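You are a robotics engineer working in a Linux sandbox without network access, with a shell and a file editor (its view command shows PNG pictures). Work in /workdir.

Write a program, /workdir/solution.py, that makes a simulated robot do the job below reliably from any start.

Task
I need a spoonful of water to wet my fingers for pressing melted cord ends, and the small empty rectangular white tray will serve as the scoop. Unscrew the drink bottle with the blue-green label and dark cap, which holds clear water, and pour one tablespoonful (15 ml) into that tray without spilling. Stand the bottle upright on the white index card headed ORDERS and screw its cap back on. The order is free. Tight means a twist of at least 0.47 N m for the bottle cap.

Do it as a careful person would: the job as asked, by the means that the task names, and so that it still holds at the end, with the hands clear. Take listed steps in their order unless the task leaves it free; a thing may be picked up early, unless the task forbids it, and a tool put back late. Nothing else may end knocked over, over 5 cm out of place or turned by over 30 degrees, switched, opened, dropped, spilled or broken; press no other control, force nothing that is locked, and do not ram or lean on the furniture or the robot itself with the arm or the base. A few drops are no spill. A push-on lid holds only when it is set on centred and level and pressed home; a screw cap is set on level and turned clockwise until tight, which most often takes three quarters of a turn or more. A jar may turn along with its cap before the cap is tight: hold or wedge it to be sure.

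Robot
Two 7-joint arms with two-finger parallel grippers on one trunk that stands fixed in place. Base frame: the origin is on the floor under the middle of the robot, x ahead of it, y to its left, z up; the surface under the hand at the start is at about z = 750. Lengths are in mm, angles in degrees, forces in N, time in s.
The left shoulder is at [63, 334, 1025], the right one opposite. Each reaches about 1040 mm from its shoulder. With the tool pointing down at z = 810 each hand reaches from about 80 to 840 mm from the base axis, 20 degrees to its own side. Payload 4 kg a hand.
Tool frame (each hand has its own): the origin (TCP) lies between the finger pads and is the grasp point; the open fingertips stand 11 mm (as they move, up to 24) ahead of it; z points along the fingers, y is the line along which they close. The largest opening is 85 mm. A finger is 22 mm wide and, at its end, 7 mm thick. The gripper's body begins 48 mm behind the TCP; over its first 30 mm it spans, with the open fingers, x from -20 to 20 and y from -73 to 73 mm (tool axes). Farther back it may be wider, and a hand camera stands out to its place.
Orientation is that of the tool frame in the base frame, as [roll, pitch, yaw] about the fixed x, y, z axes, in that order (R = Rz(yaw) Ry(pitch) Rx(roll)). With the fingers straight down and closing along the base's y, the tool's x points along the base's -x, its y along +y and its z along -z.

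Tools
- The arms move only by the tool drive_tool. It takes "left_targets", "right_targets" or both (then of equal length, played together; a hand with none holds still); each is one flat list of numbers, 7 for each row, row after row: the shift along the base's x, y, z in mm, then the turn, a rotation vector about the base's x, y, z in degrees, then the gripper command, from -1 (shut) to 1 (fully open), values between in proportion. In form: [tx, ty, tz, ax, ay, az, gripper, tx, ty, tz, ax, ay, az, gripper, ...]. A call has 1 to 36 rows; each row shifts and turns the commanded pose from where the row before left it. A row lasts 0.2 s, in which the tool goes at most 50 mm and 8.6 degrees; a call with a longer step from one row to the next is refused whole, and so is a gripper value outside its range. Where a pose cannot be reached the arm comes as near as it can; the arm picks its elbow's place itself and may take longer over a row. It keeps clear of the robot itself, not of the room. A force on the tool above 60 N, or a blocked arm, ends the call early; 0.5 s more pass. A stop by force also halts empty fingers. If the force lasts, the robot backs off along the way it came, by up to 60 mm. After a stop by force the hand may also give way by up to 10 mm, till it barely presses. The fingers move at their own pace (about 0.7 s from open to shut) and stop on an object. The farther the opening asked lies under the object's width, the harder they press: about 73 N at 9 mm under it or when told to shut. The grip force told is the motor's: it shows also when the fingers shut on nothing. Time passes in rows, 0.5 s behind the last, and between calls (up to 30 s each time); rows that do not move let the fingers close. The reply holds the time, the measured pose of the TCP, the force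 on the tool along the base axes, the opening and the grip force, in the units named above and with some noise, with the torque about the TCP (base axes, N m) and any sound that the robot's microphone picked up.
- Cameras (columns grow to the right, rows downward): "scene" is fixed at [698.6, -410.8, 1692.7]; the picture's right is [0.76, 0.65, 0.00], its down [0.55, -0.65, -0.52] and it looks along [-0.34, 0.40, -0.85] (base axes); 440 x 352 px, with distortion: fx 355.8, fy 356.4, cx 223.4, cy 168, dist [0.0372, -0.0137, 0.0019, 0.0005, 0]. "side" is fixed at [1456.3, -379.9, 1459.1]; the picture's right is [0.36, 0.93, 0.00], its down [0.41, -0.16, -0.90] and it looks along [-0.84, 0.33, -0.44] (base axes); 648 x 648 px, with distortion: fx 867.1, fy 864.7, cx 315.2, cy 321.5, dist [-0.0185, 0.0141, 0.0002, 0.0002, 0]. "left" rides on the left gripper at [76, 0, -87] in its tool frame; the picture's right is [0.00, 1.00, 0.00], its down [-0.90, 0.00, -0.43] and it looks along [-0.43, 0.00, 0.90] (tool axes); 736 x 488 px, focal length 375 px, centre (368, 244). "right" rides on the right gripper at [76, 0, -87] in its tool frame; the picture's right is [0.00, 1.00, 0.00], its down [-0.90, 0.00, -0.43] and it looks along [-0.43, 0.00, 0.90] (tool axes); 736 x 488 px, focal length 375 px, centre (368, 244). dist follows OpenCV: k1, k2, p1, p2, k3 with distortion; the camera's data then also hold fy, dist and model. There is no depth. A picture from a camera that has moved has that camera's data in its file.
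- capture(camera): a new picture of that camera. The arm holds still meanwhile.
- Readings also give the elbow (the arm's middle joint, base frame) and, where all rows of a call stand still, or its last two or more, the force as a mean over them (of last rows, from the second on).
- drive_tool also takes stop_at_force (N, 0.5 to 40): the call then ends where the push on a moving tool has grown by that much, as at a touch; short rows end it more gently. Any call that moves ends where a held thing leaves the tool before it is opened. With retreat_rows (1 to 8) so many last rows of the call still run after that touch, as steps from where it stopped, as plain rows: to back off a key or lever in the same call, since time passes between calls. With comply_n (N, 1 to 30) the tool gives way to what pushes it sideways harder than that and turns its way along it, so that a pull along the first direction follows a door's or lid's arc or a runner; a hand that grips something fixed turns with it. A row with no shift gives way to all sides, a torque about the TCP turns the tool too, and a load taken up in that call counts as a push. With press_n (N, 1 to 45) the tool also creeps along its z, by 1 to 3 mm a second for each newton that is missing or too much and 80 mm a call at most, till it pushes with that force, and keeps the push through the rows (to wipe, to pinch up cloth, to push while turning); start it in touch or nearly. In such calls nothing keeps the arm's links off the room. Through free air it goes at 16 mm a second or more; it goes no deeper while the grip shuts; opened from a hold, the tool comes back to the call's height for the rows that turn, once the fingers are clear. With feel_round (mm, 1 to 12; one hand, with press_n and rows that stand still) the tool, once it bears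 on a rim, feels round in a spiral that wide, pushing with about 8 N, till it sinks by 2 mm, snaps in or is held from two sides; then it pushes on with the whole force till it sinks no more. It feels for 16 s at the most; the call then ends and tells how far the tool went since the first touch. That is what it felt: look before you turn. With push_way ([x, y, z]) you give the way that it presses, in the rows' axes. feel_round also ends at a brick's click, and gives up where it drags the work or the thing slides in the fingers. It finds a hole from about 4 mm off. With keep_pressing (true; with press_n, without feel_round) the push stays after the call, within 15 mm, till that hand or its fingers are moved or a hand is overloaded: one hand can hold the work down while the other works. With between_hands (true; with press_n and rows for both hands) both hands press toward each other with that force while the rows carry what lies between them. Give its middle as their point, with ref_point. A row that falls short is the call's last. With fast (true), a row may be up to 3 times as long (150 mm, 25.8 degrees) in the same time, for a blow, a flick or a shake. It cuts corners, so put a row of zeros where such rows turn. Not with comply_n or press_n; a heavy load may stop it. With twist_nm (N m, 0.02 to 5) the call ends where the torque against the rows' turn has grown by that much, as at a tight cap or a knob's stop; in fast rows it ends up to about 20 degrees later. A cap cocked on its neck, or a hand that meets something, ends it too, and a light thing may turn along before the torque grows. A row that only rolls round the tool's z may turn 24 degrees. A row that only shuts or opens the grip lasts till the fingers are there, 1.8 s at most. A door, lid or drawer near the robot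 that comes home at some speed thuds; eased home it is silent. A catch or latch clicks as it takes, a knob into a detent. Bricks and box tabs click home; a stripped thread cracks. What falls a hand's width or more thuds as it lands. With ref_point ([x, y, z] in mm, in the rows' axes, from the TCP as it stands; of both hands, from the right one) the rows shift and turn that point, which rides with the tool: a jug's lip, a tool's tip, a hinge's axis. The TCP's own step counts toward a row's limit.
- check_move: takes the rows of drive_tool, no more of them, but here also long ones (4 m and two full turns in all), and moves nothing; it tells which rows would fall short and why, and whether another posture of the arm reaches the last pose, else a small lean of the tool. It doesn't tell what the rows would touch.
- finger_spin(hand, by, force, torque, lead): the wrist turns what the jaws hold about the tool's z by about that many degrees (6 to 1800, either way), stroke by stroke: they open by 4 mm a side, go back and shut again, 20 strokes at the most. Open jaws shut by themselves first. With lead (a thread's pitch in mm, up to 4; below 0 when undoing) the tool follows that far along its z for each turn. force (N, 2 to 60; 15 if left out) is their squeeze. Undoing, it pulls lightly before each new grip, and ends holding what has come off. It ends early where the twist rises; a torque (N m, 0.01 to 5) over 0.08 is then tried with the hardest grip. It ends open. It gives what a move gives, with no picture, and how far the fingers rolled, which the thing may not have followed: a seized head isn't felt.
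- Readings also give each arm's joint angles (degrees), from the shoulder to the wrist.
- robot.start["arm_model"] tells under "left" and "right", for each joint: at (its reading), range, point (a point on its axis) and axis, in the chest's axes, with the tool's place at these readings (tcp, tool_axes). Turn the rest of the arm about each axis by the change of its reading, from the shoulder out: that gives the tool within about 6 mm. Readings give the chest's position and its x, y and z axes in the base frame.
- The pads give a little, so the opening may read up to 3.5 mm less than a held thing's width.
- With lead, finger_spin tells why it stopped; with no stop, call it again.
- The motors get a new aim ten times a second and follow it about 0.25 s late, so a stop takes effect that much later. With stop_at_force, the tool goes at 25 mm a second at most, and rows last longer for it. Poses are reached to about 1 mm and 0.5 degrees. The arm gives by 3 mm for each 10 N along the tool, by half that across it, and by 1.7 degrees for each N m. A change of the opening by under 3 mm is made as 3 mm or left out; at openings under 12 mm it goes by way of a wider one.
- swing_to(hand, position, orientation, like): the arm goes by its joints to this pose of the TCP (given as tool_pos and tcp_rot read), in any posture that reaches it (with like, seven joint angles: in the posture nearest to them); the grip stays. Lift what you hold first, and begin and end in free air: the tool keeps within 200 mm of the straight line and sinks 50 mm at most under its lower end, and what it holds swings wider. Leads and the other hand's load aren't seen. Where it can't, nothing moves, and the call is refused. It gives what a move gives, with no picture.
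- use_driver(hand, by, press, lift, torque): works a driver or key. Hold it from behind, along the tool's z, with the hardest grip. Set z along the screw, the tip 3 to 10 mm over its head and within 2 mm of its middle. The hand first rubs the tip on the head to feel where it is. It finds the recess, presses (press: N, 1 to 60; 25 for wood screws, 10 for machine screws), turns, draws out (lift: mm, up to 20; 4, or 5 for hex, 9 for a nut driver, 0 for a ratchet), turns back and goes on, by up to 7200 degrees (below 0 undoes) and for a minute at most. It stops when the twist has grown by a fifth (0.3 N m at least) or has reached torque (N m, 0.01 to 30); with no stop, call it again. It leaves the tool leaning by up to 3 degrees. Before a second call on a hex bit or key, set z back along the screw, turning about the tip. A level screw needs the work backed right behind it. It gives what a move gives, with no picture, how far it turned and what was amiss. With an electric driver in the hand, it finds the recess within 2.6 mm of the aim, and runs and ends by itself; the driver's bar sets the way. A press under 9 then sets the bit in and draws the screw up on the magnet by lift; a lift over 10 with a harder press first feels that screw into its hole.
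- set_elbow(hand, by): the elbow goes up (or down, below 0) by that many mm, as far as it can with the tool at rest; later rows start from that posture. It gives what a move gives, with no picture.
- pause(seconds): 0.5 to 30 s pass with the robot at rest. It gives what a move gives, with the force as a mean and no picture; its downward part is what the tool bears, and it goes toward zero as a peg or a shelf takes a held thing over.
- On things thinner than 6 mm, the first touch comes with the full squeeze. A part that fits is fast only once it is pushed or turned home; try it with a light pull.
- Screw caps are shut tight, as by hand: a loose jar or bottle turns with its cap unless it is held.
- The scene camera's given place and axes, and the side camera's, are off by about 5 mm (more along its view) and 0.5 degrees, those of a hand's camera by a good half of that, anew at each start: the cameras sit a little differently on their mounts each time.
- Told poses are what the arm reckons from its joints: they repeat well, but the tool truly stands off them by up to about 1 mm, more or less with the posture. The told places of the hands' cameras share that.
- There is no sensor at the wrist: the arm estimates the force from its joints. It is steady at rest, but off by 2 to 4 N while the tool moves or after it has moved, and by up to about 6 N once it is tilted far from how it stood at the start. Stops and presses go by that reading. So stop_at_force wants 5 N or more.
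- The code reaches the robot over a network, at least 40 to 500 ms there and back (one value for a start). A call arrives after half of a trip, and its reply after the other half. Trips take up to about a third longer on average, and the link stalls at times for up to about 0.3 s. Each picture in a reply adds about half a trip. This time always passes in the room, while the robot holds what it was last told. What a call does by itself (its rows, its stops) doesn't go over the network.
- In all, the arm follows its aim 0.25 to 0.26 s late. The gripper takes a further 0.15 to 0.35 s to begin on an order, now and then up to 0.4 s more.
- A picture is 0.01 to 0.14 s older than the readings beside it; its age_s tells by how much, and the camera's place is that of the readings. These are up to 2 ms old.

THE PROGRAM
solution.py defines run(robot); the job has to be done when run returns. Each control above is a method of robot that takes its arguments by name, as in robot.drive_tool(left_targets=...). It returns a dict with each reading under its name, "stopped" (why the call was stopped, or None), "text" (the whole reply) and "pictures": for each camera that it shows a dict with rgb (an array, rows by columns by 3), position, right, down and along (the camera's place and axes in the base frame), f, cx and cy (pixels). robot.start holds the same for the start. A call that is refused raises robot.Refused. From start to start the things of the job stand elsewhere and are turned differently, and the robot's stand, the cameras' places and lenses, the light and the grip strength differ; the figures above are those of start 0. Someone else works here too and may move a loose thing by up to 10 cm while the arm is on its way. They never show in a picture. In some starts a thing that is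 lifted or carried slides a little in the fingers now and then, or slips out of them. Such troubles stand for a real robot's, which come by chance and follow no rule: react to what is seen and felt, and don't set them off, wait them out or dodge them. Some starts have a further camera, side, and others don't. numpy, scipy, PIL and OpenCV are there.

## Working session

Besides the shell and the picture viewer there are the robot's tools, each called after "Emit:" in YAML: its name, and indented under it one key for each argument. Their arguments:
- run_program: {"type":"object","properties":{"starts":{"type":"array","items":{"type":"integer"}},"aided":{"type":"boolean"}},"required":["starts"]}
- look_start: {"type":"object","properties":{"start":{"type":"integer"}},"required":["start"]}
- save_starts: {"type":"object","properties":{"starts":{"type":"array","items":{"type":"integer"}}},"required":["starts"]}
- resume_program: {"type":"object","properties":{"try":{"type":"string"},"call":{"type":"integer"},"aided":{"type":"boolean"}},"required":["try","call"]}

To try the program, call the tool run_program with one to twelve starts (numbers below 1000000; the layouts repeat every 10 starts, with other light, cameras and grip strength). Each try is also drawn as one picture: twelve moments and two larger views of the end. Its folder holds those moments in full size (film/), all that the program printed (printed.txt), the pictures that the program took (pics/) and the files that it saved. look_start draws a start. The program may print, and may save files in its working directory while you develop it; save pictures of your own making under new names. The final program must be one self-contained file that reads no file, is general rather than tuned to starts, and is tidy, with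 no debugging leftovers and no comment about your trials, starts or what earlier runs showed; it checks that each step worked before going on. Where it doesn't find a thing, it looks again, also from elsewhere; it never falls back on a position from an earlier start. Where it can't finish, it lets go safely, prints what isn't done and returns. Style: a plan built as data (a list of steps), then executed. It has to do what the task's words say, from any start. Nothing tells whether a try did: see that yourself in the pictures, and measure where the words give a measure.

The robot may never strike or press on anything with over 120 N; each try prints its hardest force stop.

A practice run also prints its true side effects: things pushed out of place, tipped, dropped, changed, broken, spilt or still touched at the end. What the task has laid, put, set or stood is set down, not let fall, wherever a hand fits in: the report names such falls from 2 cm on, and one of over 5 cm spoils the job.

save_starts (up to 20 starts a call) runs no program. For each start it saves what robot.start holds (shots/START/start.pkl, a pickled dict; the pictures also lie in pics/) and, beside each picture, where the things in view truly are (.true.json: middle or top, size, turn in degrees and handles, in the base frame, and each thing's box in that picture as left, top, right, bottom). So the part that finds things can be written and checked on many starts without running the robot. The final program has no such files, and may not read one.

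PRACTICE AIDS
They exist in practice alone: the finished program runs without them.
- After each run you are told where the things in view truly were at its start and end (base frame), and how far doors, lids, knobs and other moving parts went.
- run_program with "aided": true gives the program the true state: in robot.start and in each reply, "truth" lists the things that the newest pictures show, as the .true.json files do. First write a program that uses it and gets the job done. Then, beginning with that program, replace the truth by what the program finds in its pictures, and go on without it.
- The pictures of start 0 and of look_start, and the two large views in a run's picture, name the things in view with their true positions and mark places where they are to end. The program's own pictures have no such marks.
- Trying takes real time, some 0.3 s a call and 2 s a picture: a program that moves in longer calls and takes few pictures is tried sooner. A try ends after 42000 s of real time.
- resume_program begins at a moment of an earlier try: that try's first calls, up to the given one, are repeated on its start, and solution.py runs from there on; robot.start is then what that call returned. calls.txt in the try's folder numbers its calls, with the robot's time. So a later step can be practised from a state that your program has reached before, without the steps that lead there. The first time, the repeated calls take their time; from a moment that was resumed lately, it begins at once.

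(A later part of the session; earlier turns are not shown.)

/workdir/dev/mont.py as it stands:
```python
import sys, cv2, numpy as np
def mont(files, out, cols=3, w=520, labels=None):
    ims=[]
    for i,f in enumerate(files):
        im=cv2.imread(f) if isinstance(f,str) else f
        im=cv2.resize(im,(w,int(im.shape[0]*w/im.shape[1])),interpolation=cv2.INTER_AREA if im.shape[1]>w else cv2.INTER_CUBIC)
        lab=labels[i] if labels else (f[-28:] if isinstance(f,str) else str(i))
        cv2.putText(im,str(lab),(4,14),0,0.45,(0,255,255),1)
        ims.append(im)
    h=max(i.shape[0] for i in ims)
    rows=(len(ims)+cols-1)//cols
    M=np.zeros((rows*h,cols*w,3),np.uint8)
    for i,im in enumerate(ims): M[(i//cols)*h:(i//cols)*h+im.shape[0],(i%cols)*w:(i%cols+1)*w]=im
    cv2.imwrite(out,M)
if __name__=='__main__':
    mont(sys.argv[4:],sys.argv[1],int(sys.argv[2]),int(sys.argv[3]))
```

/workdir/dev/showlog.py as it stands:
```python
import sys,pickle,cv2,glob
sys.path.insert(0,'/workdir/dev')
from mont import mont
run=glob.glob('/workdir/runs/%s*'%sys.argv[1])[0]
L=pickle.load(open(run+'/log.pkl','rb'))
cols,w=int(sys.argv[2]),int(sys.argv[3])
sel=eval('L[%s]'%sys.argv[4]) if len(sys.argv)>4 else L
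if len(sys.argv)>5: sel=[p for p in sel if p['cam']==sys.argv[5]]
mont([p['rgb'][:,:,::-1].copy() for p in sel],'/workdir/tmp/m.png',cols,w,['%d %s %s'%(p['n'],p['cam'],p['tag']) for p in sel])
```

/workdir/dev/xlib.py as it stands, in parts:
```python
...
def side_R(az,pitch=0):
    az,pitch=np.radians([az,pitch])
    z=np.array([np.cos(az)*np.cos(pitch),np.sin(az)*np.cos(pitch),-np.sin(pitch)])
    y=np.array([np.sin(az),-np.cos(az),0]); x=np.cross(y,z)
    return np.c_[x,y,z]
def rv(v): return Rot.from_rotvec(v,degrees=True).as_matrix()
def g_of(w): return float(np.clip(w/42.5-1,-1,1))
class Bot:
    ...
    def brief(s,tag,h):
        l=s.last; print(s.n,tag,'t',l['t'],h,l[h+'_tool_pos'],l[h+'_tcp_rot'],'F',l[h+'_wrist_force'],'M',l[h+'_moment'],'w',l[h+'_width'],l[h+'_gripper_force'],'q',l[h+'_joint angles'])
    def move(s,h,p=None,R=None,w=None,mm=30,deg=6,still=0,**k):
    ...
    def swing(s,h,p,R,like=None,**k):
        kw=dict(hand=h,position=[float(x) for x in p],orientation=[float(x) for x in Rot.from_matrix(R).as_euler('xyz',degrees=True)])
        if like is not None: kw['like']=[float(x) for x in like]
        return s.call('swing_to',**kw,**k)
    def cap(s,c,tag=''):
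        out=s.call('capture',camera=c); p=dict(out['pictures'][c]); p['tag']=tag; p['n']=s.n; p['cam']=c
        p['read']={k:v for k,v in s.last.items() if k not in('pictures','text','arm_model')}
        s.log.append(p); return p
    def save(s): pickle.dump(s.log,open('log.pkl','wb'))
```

View /workdir/tmp/m.png

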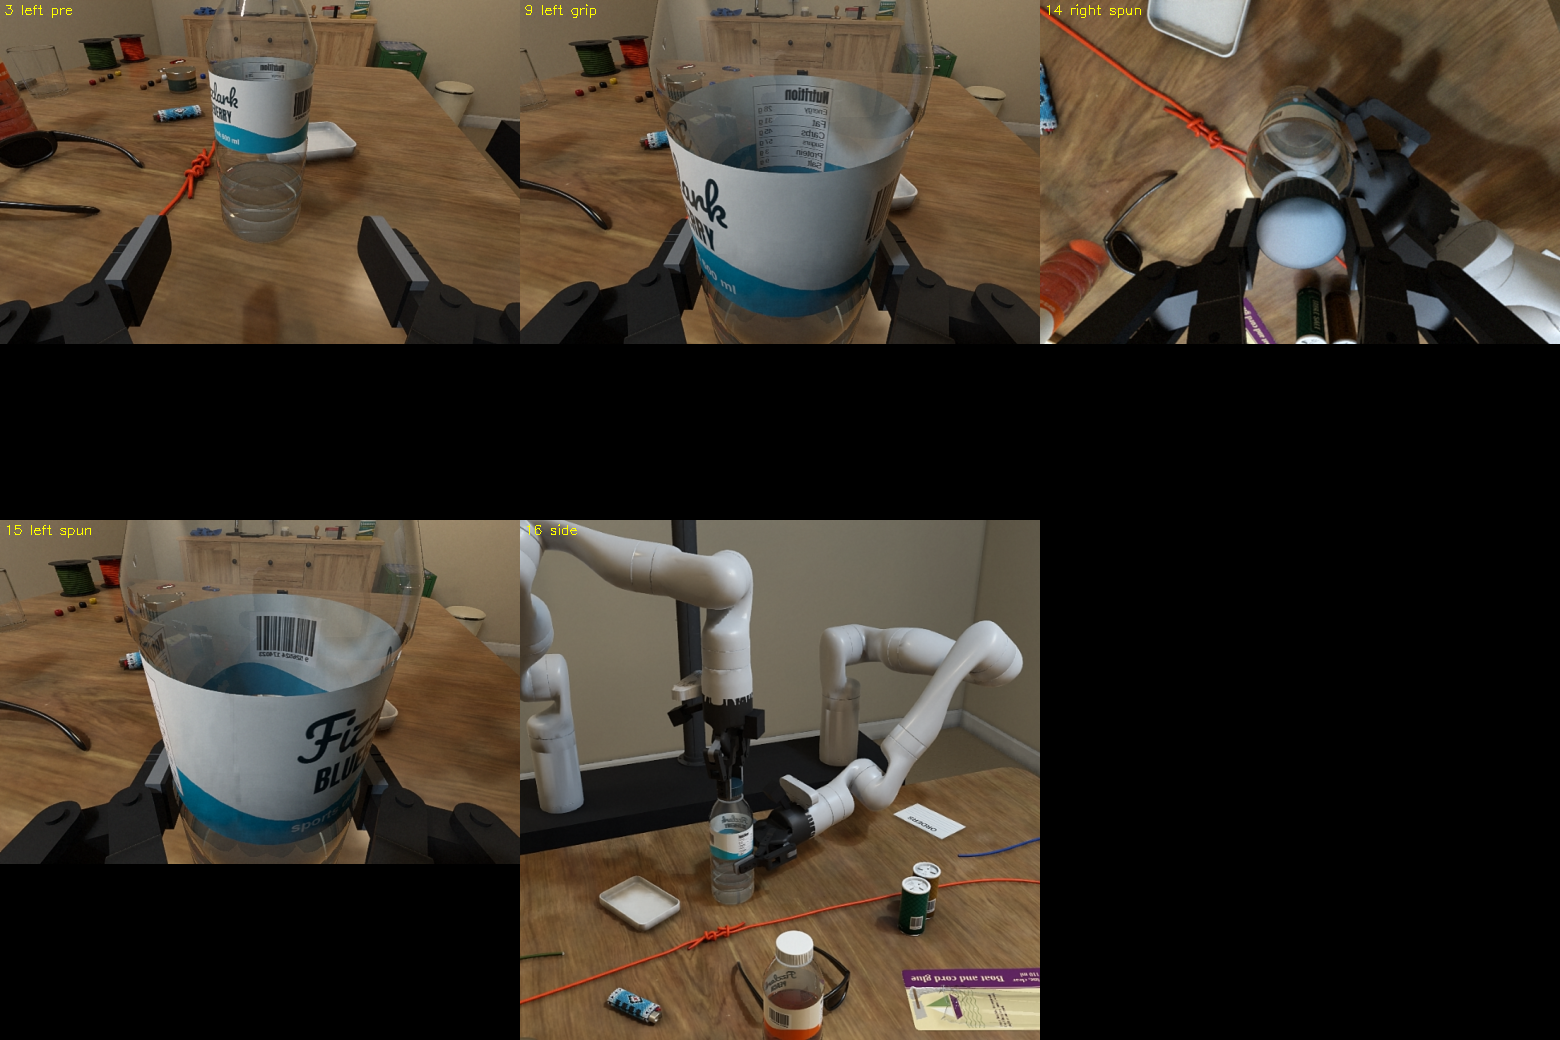

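```bash
cd /workdir; cat >> dev/xlib.py <<'E'
def dirv(az): return np.array([np.cos(np.radians(az)),np.sin(np.radians(az)),0])
UP=np.array([0,0,1.])
CAM=np.array([76,0,-87.])
E
cat > dev/e3.py <<'E'
def run(robot):
    b=Bot(robot); b.grip={'left':g_of(64),'right':-1.0}
    T=np.array([499,-247,750.])
    pr,Rr=b.pose('right'); p0,R0=b.pose('left')
    b.move('right',pr+[0,0,40],mm=8); b.cap('right','off')
    b.move('left',w=60,still=2); b.brief('w60','left')
    b.move('right',pr+[-60,-300,120],side_R(180,90))
    B=np.array([520.5,-91,751.]); al=-115; d=dirv(al); ax=np.cross(UP,d)
    lip0=B+[0,0,204]+17*d
    def pose(th,h):
        Q=rv(ax*th); return T+[0,0,h]+Q@(p0-lip0)-d*10,Q@R0
    b.move('left',p0+[0,0,25],mm=10)
    def look(az,pitch,dist,h):
        R=side_R(az,pitch); return T+[0,0,h]-dirv(az)*dist-R@CAM,R
    for th,h in ((0,230),(20,205),(40,165),(60,115),(72,85),(80,65),(84,56)):
        b.move('left',*pose(th,h),mm=15,deg=3)
    b.brief('84','left')
    b.swing('right',*look(65,25,170,190),like=[15,78,-49,97,109,-35,-22]); b.brief('look','right')
    b.cap('right','84'); b.cap('left','84')
    for th in (86,87,88,88.5,89,89.5,90,90.5):
        b.move('left',*pose(th,54),deg=0.5,still=5)
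        p,R=b.pose('left'); ang=np.degrees(np.arccos((R@R0.T)[2,2])); print(th,ang,b.last['t'],b.last['text'][b.last['text'].find('chest axes')+60:])
        b.cap('right',str(th)); b.cap('left',str(th))
    b.cap('side')
    for th,h in ((84,56),(80,65),(72,85),(60,115),(40,165)):
        b.move('left',*pose(th,h),mm=15,deg=3)
    b.cap('right','after')
    print(b.last['truth'])
    b.save()
E
cat dev/xlib.py dev/e3.py > solution.py
```

```text
(no output)
```

Emit:
resume_program:
  try: "003_start0"
  call: 13
  aided: true

```text
start 0: the program crashed; ended at 83 s after 13 calls; force stops 0; side effects: blue drink tipped; spilled 57 ml or g; bead tray was pushed out of place; blue drink is still touched; blue drink/cap is still touched; something was spilt; picture: runs/004_start0/film.png
truly, at the start (base frame, mm): sports drink bottle middle [522.0, -91.0, 852.0], turned 133.0 degrees; bead tray middle [499.0, -247.0, 759.0], turned -153.0 degrees; index card middle [421.0, 361.0, 751.0], turned -162.0 degrees; bottle cap middle [522.0, -91.0, 950.0], turned 133.0 degrees
truly, at the end (base frame, mm): sports drink bottle middle [548.0, -145.0, 811.0], turned 125.0 degrees; bead tray middle [547.0, -110.0, 759.0], turned -144.0 degrees; index card middle [421.0, 361.0, 751.0], turned -162.0 degrees; bottle cap middle [460.0, -389.0, 1081.0], turned 131.0 degrees; right sunglasses arm middle [761.0, -144.0, 773.0], turned to 0.0 degrees (shut 0.0, open 90.0); left sunglasses arm middle [746.0, -23.0, 773.0], turned to -0.0 degrees (shut 0.0, open 82.0); gas lever middle [748.0, -271.0, 758.0], slid to -0.0 (shut 0.0, open 3.0); paracord middle [632.0, 103.0, 753.0]; beaded sleeve middle [725.0, -301.0, 758.0], turned 130.0 degrees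; lighter middle [729.0, -297.0, 758.0], turned 130.0 degrees; spark wheel middle [755.0, -272.0, 758.0], turned to 0.0 degrees (shut 0.0, open 360.0); paracord middle [656.0, -364.0, 753.0]; sunglasses middle [820.0, -74.0, 771.0], turned -82.0 degrees; shaker lid middle [706.0, 148.0, 831.0], turned -70.0 degrees; salt shaker middle [706.0, 148.0, 791.0], turned -70.0 degrees; salt dial middle [707.0, 148.0, 830.0], turned to 0.0 degrees (shut 0.0, open 90.0)
truly, parts that move: pepper dial turns from 0 (shut) to 90 (open) degrees: 90 at the start, 90 to 90 on the way, 90 at the end; salt dial turns from 0 (shut) to 90 (open) degrees: 0 at the start, 0 to 0 on the way, 0 at the end; left sunglasses arm turns from 0 (shut) to 82 (open) degrees: -0 at the start, -0 to -0 on the way, -0 at the end; right sunglasses arm turns from 0 (shut) to 90 (open) degrees: 0 at the start, 0 to 0 on the way, 0 at the end; gas lever slides from 0 (shut) to 3 (open) mm: -0 at the start, -0 to -0 on the way, -0 at the end; spark wheel turns from 0 (shut) to 360 (open) degrees: 0 at the start, 0 to 0 on the way, 0 at the end
3 w60 t 66.2 left [521.7, -91.7, 831.3] [179.9, -82.2, -75.0] F [-2.5, 1.3, -2.0] M [-0.34, 0.16, 0.35] w 64.5 25.5 q [-11.0, 79.5, -41.9, 108.9, 65.7, -44.5, 19.5]
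12 84 t 82.7 left [556.0, -124.7, 809.8] [-140.3, -0.1, -110.1] F [-0.1, -0.8, -2.5] M [0.16, 0.06, 0.04] w 63.9 24.5 q [68.9, 51.0, 28.8, 97.1, 7.2, 1.9, 46.5]
Traceback (most recent call last):
  File "solution.py", line 64, in run
    b.swing('right',*look(65,25,170,190),like=[15,78,-49,97,109,-35,-22]); b.brief('look','right')
    ~~~~~~~^^^^^^^^^^^^^^^^^^^^^^^^^^^^^^^^^^^^^^^^^^^^^^^^^^^^^^^^^^^^^^
  File "solution.py", line 38, in swing
    return s.call('swing_to',**kw,**k)
           ~~~~~~^^^^^^^^^^^^^^^^^^^^^
  File "solution.py", line 15, in call
    out=getattr(s.r,name)(**k); s.n+=1
Refused: it found no way there; nothing moved
```

```bash
cd /workdir; python3 dev/showlog.py 004 3 600 1: right
```

```text
Traceback (most recent call last):
  File "/workdir/dev/showlog.py", line 5, in <module>
    L=pickle.load(open(run+'/log.pkl','rb'))
                  ~~~~^^^^^^^^^^^^^^^^^^^^^
FileNotFoundError: [Errno 2] No such file or directory: '/workdir/runs/004_start0/log.pkl'
```

View /workdir/tmp/m.png

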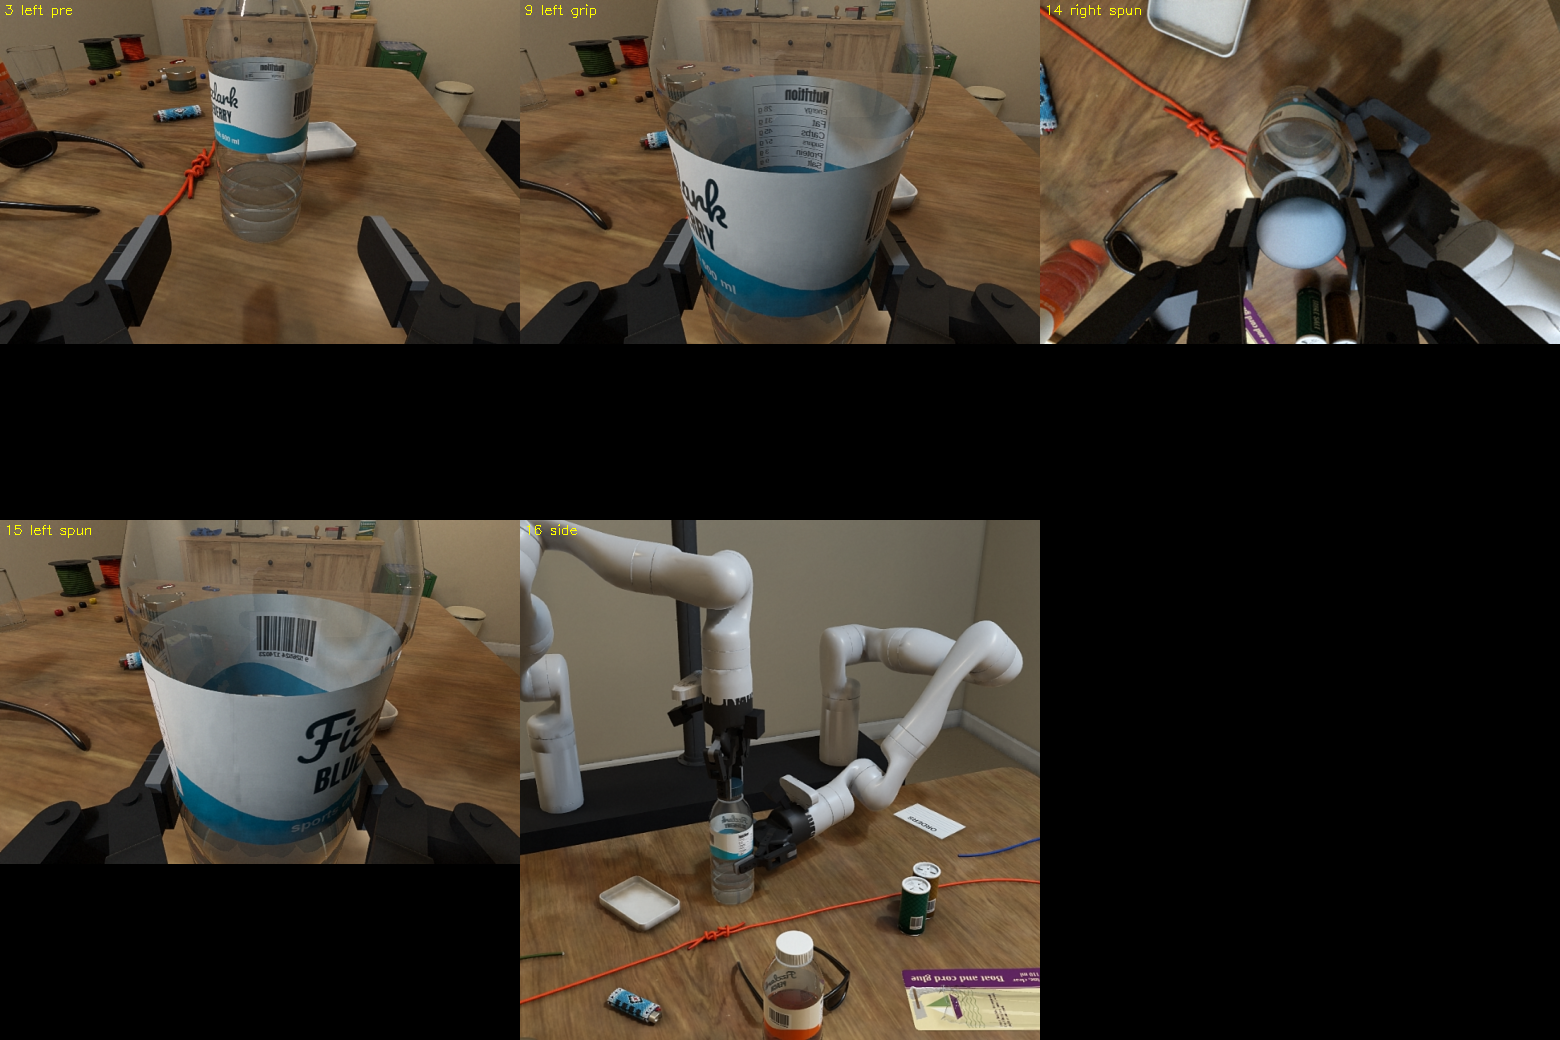

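```bash
cd /workdir; ls runs runs/004_start0/film; cat runs/004_start0/calls.txt | tail -14
```

```text
runs:
002_start0
003_start0
004_start0

runs/004_start0/film:
00_0s.png
01_8s.png
02_8s.png
03_15s.png
04_21s.png
05_63s.png
06_63s.png
07_69s.png
08_75s.png
09_80s.png
10_80s.png
11_83s.png
12 23.2 s drive_tool
13 62.9 s finger_spin
14 64.5 s drive_tool
15 64.5 s capture
16 66.2 s drive_tool
17 69.0 s drive_tool
18 70.4 s drive_tool
19 72.8 s drive_tool
20 74.8 s drive_tool
21 76.8 s drive_tool
22 78.8 s drive_tool
23 80.5 s drive_tool
24 81.7 s drive_tool
25 82.7 s drive_tool
```

View /workdir/runs/004_start0/film.png

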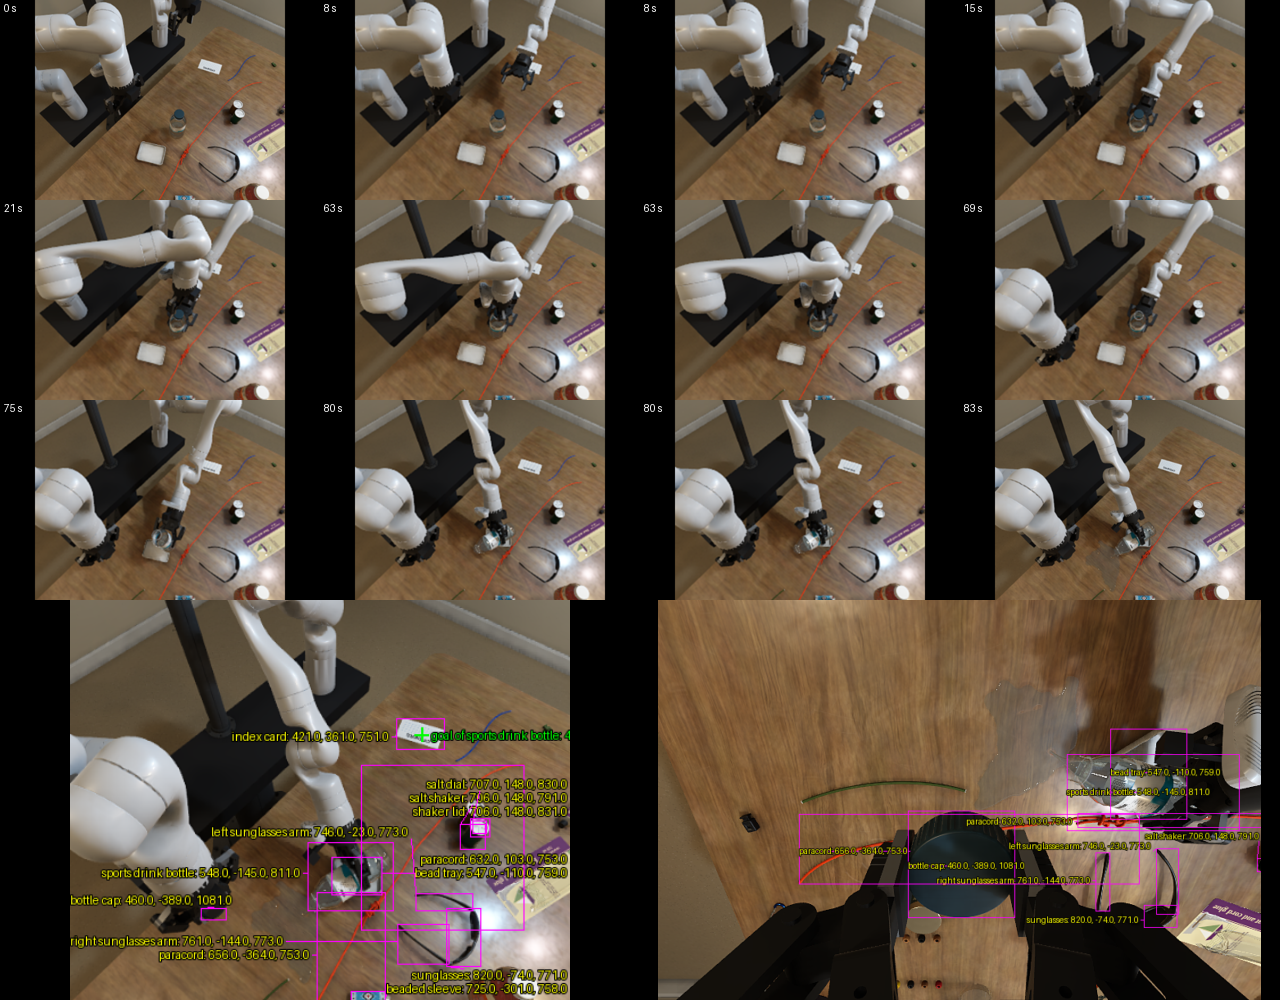

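```bash
cd /workdir; cat >> dev/xlib.py <<'E'
def guarded(f):
    def run(robot):
        b=Bot(robot)
        try: f(b)
        finally: b.save()
    return run
E
cat > dev/e3.py <<'E'
@guarded
def run(b):
    b.grip={'left':g_of(64),'right':-1.0}
    T=np.array([499,-247,750.])
    pr,Rr=b.pose('right'); p0,R0=b.pose('left')
    b.move('right',pr+[0,0,40],mm=8)
    b.move('left',w=60,still=2)
    b.move('right',pr+[-60,-300,120],side_R(180,90))
    B=np.array([520.5,-91,751.]); al=-115; d=dirv(al); ax=np.cross(UP,d)
    lip0=B+[0,0,204]+17*d
    def pose(th):
        h=32+204*np.cos(np.radians(min(th,86)))*(1 if th<60 else 1)+20*np.sin(np.radians(th))-(8 if th>70 else 0)
        Q=rv(ax*th); return T+[0,0,h]+Q@(p0-lip0)-d*10,Q@R0
    b.move('left',p0+[0,0,32],mm=10)
    for th in (0,15,30,45,60,70,76):
        b.move('left',*pose(th),mm=10,deg=2)
    b.brief('76','left')
    def look(az,pitch,dist,h):
        R=side_R(az,pitch); return T+[0,0,h]-dirv(az)*dist-R@CAM,R
    # tool x must stay on the far side from the target for a low view; go there by a spin at height
    try:
        b.swing('right',*look(40,40,150,260))
        b.move('right',*look(40,30,160,200))
    except Exception as e:
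        print('refused',e); b.move('right',T+[0,-110,170],side_R(180,90))
    b.brief('look','right')
    b.cap('right','76'); b.cap('left','76')
    for th in (80,82,84,85,86,87,88,88.5,89,89.5,90):
        b.move('left',*pose(th),deg=0.5,still=5)
        p,R=b.pose('left'); ang=np.degrees(np.arccos((R@R0.T)[2,2])); print(th,round(ang,2),b.last['t'],b.last['left_mean force'],b.last['text'][b.last['text'].find('chest axes')+63:])
        b.cap('right',str(th))
        if th in (84,87,89): b.cap('left',str(th))
    b.cap('side')
    for th in (80,70,55,40):
        b.move('left',*pose(th),mm=10,deg=2)
    b.cap('right','after')
    print([t for t in b.last['truth'] if 'bottle' in t['name'] or 'tray' in t['name']])
E
cat dev/xlib.py dev/e3.py > solution.py
```

```text
(no output)
```

Emit:
resume_program:
  try: "003_start0"
  call: 13
  aided: true

```text
start 0: the program ran to its end; ended at 132 s after 46 calls; force stops 0; side effects: blue drink tipped; blue drink is still touched; blue drink/cap is still touched; picture: runs/005_start0/film.png
truly, at the start (base frame, mm): sports drink bottle middle [522.0, -91.0, 852.0], turned 133.0 degrees; bead tray middle [499.0, -247.0, 759.0], turned -153.0 degrees; index card middle [421.0, 361.0, 751.0], turned -162.0 degrees; bottle cap middle [522.0, -91.0, 950.0], turned 133.0 degrees
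truly, at the end (base frame, mm): sports drink bottle middle [535.0, -166.0, 882.0], turned -119.0 degrees; bead tray middle [499.0, -247.0, 759.0], turned -153.0 degrees; index card middle [421.0, 361.0, 751.0], turned -162.0 degrees; bottle cap middle [408.0, -328.0, 886.0], turned -21.0 degrees; right sunglasses arm middle [761.0, -144.0, 773.0], turned to 0.0 degrees (shut 0.0, open 90.0); beaded sleeve middle [725.0, -301.0, 758.0], turned 130.0 degrees; lighter middle [729.0, -297.0, 758.0], turned 130.0 degrees; left sunglasses arm middle [746.0, -23.0, 773.0], turned to -0.0 degrees (shut 0.0, open 82.0); gas lever middle [748.0, -271.0, 758.0], slid to -0.0 (shut 0.0, open 3.0); paracord middle [653.0, -365.0, 753.0]; spark wheel middle [755.0, -272.0, 758.0], turned to 0.0 degrees (shut 0.0, open 360.0); paracord offcut middle [571.0, -506.0, 752.0]; paracord middle [630.0, 103.0, 753.0]; sunglasses middle [820.0, -74.0, 771.0], turned -82.0 degrees; shaker lid middle [706.0, 148.0, 831.0], turned -70.0 degrees; salt dial middle [707.0, 148.0, 830.0], turned to 0.0 degrees (shut 0.0, open 90.0)
truly, parts that move: left sunglasses arm turns from 0 (shut) to 82 (open) degrees: -0 at the start, -0 to -0 on the way, -0 at the end; right sunglasses arm turns from 0 (shut) to 90 (open) degrees: 0 at the start, 0 to 0 on the way, 0 at the end; gas lever slides from 0 (shut) to 3 (open) mm: -0 at the start, -0 to -0 on the way, -0 at the end; spark wheel turns from 0 (shut) to 360 (open) degrees: 0 at the start, 0 to 0 on the way, 0 at the end; salt dial turns from 0 (shut) to 90 (open) degrees: 0 at the start, 0 to 0 on the way, 0 at the end
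11 76 t 85.3 left [557.5, -126.0, 830.0] [-140.9, -8.5, -110.0] F [-0.2, 0.5, -1.5] M [-0.09, 0.12, 0.07] w 64.5 25.1 q [59.3, 45.9, 18.8, 99.4, 16.0, -1.9, 40.2]
13 look t 94.1 right [400.9, -333.7, 892.9] [-179.5, -50.5, 40.0] F [0.5, -0.7, 1.7] M [-0.01, 0.08, 0.19] w 40.3 71.4 q [-91.4, 52.5, -71.9, 145.1, -4.0, -2.3, 80.8]
80 80.39 98.0 [-0.83, 0.71, -1.22] 
82 81.51 100.6 [-0.54, -0.57, -0.94] 
84 84.3 103.6 [-0.8, 0.29, -1.52] 
85 84.82 105.8 [-0.51, -0.78, -2.98] 
86 86.07 108.2 [-0.92, -1.17, -2.92] 
87 87.13 110.6 [-0.15, -0.81, -0.79] 
88 87.81 112.9 [-0.49, 0.09, -0.76] 
88.5 88.54 115.1 [0.17, 1.71, -0.86] 
89 88.8 117.2 [0.26, -0.88, -0.76] 
89.5 89.54 119.5 [-0.89, 0.78, -1.0] 
90 90.32 121.7 [-0.5, -0.33, -2.27] 
[{'name': 'sports drink bottle', 'centre': [535.0, -166.0, 882.0], 'size': [74.0, 74.0, 204.0], 'yaw': -119.0, 'tilt': 40, 'foot_top_z': [779.0, 986.0]}, {'name': 'bead tray', 'centre': [499.0, -247.0, 759.0], 'size': [120.0, 85.0, 18.0], 'yaw': -153.0, 'tilt': 0, 'foot_top_z': [750.0, 768.0]}, {'name': 'bottle cap', 'centre': [408.0, -328.0, 886.0], 'size': [41.0, 41.0, 15.0], 'yaw': -21.0, 'tilt': 50, 'foot_top_z': [859.0, 913.0]}]
```

```bash
cd /workdir; cat > dev/c.py <<'E'
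import sys,pickle,cv2,glob
sys.path.insert(0,'/workdir/dev')
from mont import mont
run=glob.glob('/workdir/runs/%s*'%sys.argv[1])[0]
L=pickle.load(open(run+'/log.pkl','rb'))
cam=sys.argv[2]; x0,y0,x1,y1=map(int,sys.argv[3].split(',')); cols,w=int(sys.argv[4]),int(sys.argv[5])
sel=[p for p in L if p['cam']==cam]
if len(sys.argv)>6: sel=eval('sel[%s]'%sys.argv[6])
mont([p['rgb'][y0:y1,x0:x1,::-1].copy() for p in sel],'/workdir/tmp/m.png',cols,w,['%d %s'%(p['n'],p['tag']) for p in sel])
E
python3 dev/c.py 005 right 180,0,560,340 4 420 1:
```

```text
(no output)
```

View /workdir/tmp/m.png

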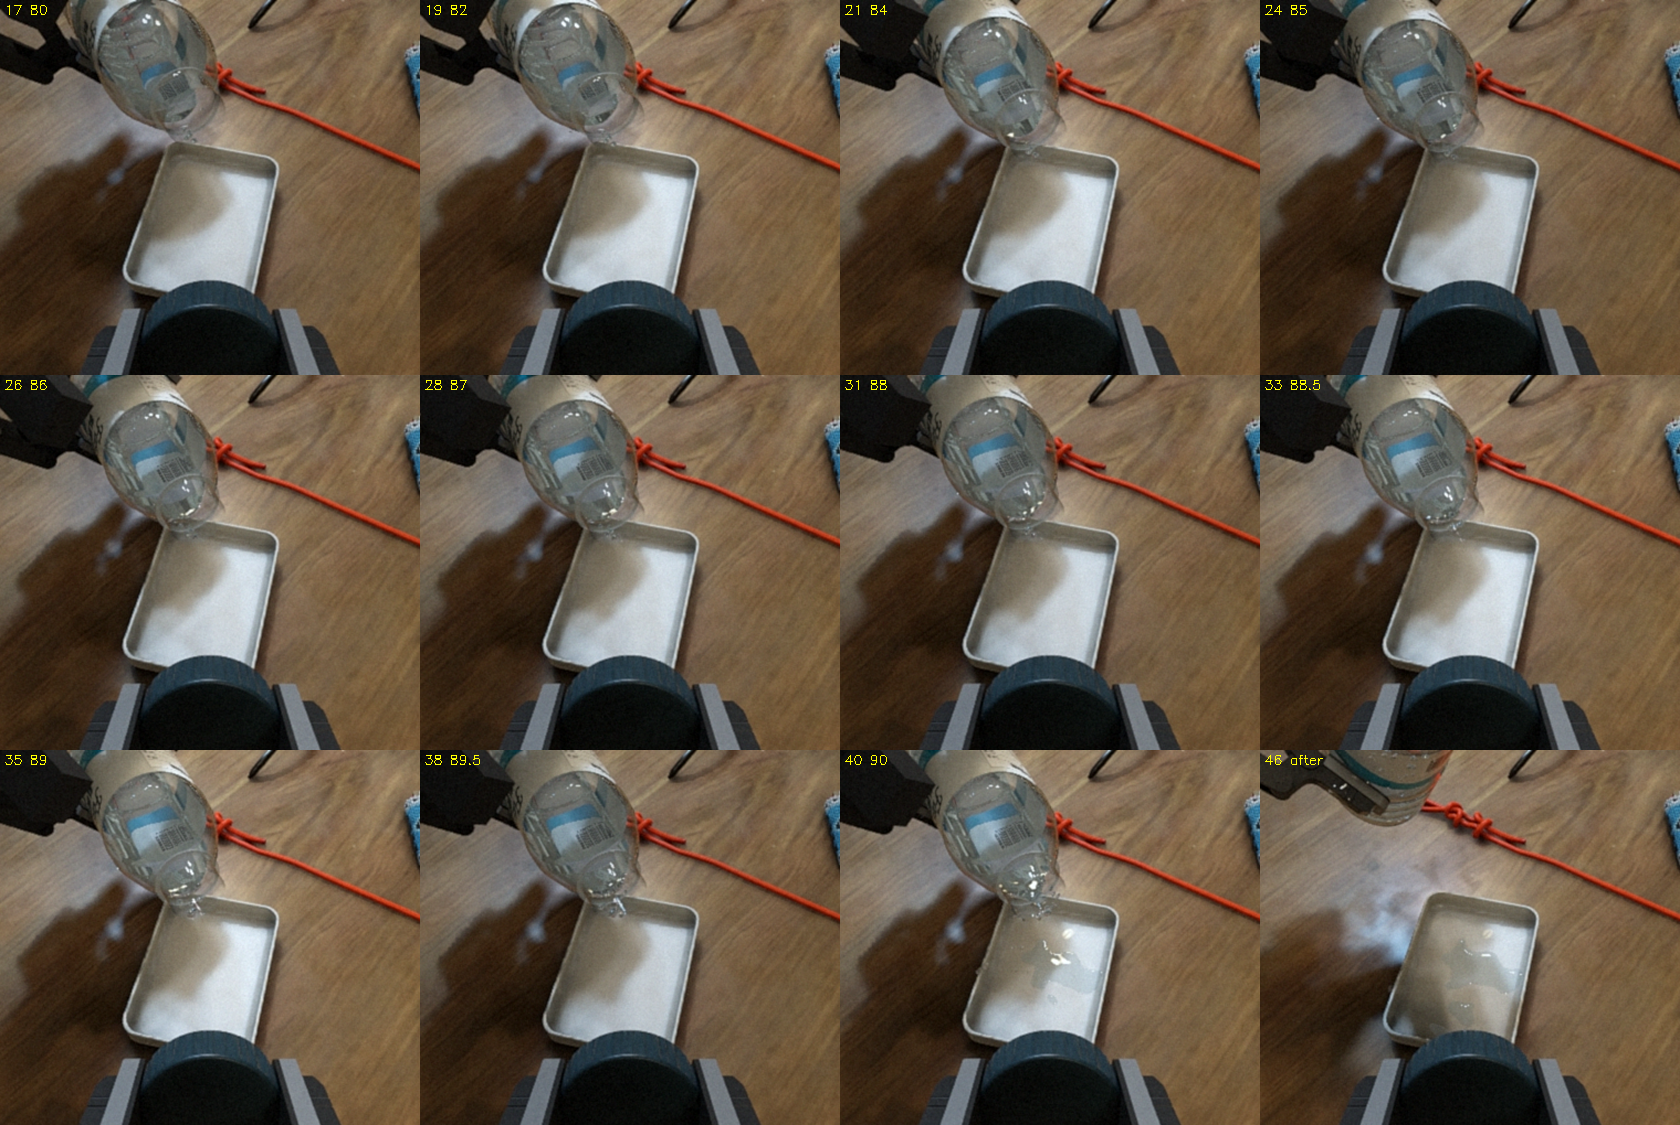

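```bash
cd /workdir; ls -la --time-style=full-iso runs/005_start0/pics/*.png | awk '{print $7,$9}' | sed 's/runs.*pics.//' | cut -c1-8,19- | tr '\n' ' '; python3 dev/c.py 005 right 260,90,460,290 3 600 '-3:'; cp tmp/m.png tmp/a.png; python3 dev/c.py 005 left 0,0,736,488 3 600 '1:'; python3 -c "
import cv2,numpy as np
cv2.imwrite('tmp/m.png',np.vstack([cv2.imread('tmp/a.png'),cv2.imread('tmp/m.png')]))"
```

```text
00:00:00 037_right.png 00:00:00 038_left.png 00:00:00 041_right.png 00:00:00 043_right.png 00:00:00 046_right.png 00:00:00 047_left.png 00:00:00 049_right.png 00:00:00 051_right.png 00:00:00 054_right.png 00:00:00 055_left.png 00:00:00 057_right.png 00:00:00 059_right.png 00:00:00 062_right.png 00:00:00 063_left.png 00:00:00 065_right.png 00:00:00 067_right.png 00:00:00 068_side.png 00:00:00 075_right.png 
```

View /workdir/tmp/m.png

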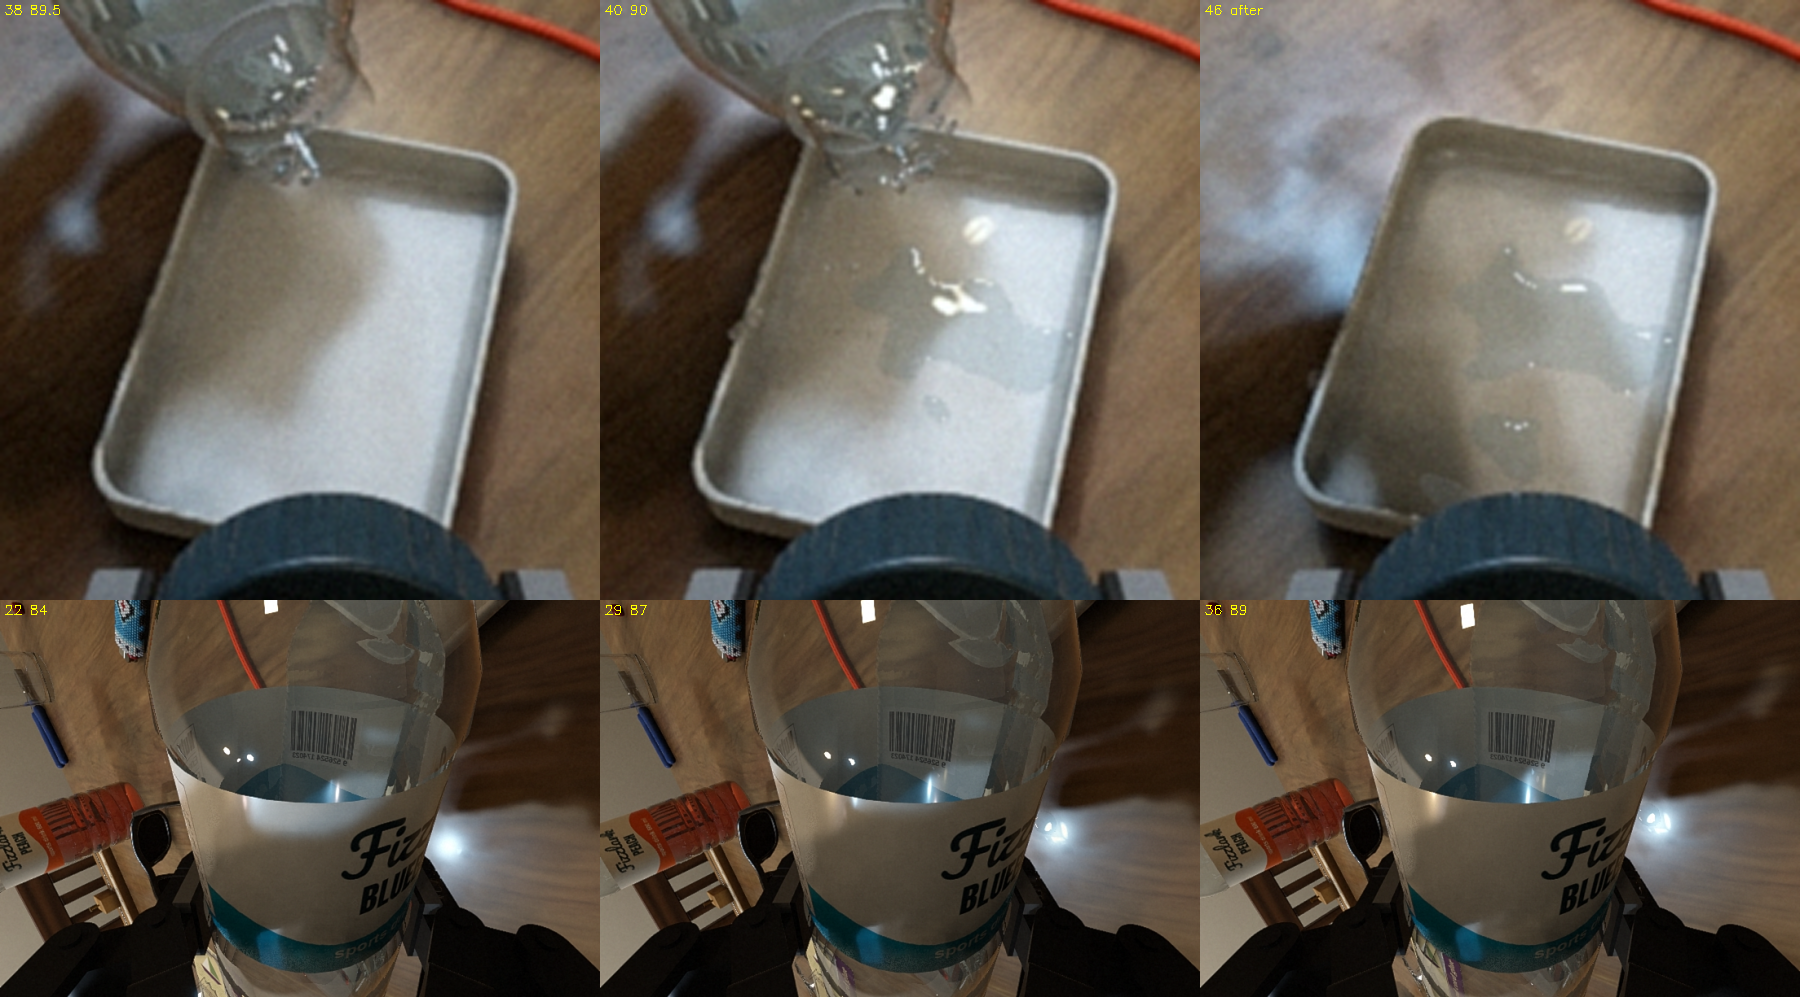

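```bash
cd /workdir
python3 - <<'E'
import pickle,cv2,numpy as np,sys
sys.path.insert(0,'dev')
from mont import mont
L=pickle.load(open('runs/003_start0/log.pkl','rb')); L2=pickle.load(open('runs/002_start0/log.pkl','rb'))
a=L[0]['rgb'][170:360,280:460,::-1]; b=L2[2]['rgb'][220:400,275:445,::-1]
f=lambda x:np.clip((x.astype(float)-40)*2.2,0,255).astype(np.uint8)
mont([f(a),f(b)],'tmp/m.png',2,720)
E
```

```text
(no output)
```

View /workdir/tmp/m.png

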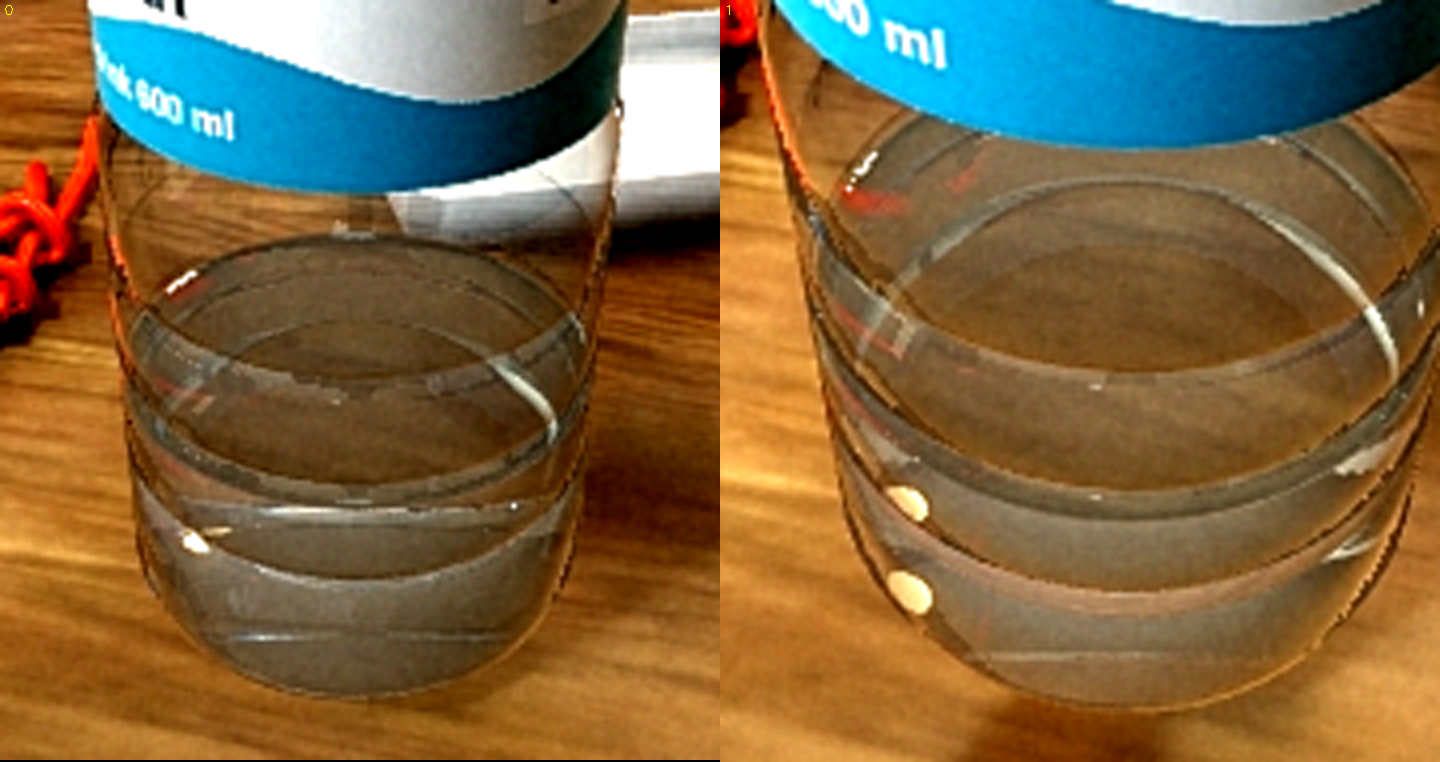

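```bash
cd /workdir; python3 - <<'E'
import pickle,cv2,numpy as np,sys
sys.path.insert(0,'dev')
from mont import mont
L=pickle.load(open('runs/005_start0/log.pkl','rb'))
R=[p for p in L if p['cam']=='right']
def rect(p,z=752,c=(499,-247),s=4,h=75):
    xs=(np.arange(2*h*s)/s-h)
    X,Y=np.meshgrid(xs,xs,indexing='ij')
    P=np.stack([X+c[0],Y+c[1],X*0+z],-1)-p['position']
    d=P@p['along']; u=p['cx']+p['f']*(P@p['right'])/d; v=p['cy']+p['f']*(P@p['down'])/d
    return cv2.remap(p['rgb'].astype(np.float32),u.astype(np.float32),v.astype(np.float32),cv2.INTER_CUBIC)
a,b,c=[rect(p) for p in R[-4:-1]]
g=lambda x:cv2.GaussianBlur(x,(0,0),3)
r=np.log(g(c)+3)-np.log(g(b)+3); r0=np.log(g(b)+3)-np.log(g(a)+3)
v=lambda x,k:np.clip(128+x*k,0,255).astype(np.uint8)
gray=lambda x:np.dstack([x]*3)
mont([v(r[:,:,::-1],600),gray(v(r[:,:,2]-r[:,:,0],1500)),v(r0[:,:,::-1],600)],'tmp/m.png',3,500)
print(r[300:330,250:280].mean((0,1)), r0.std((0,1)))
Lf=[p for p in L if p['cam']=='left']
f=lambda x:np.clip((x.astype(float)-30)*3,0,255).astype(np.uint8)
mont([f(p['rgb'][0:260,220:600,::-1]) for p in Lf[:3]],'tmp/a.png',3,500)
cv2.imwrite('tmp/m.png',np.vstack([cv2.imread('tmp/m.png'),cv2.imread('tmp/a.png')]))
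E
```

```text
[0.02808741 0.03594771 0.03637532] [0.0681931  0.07101119 0.09265652]
```

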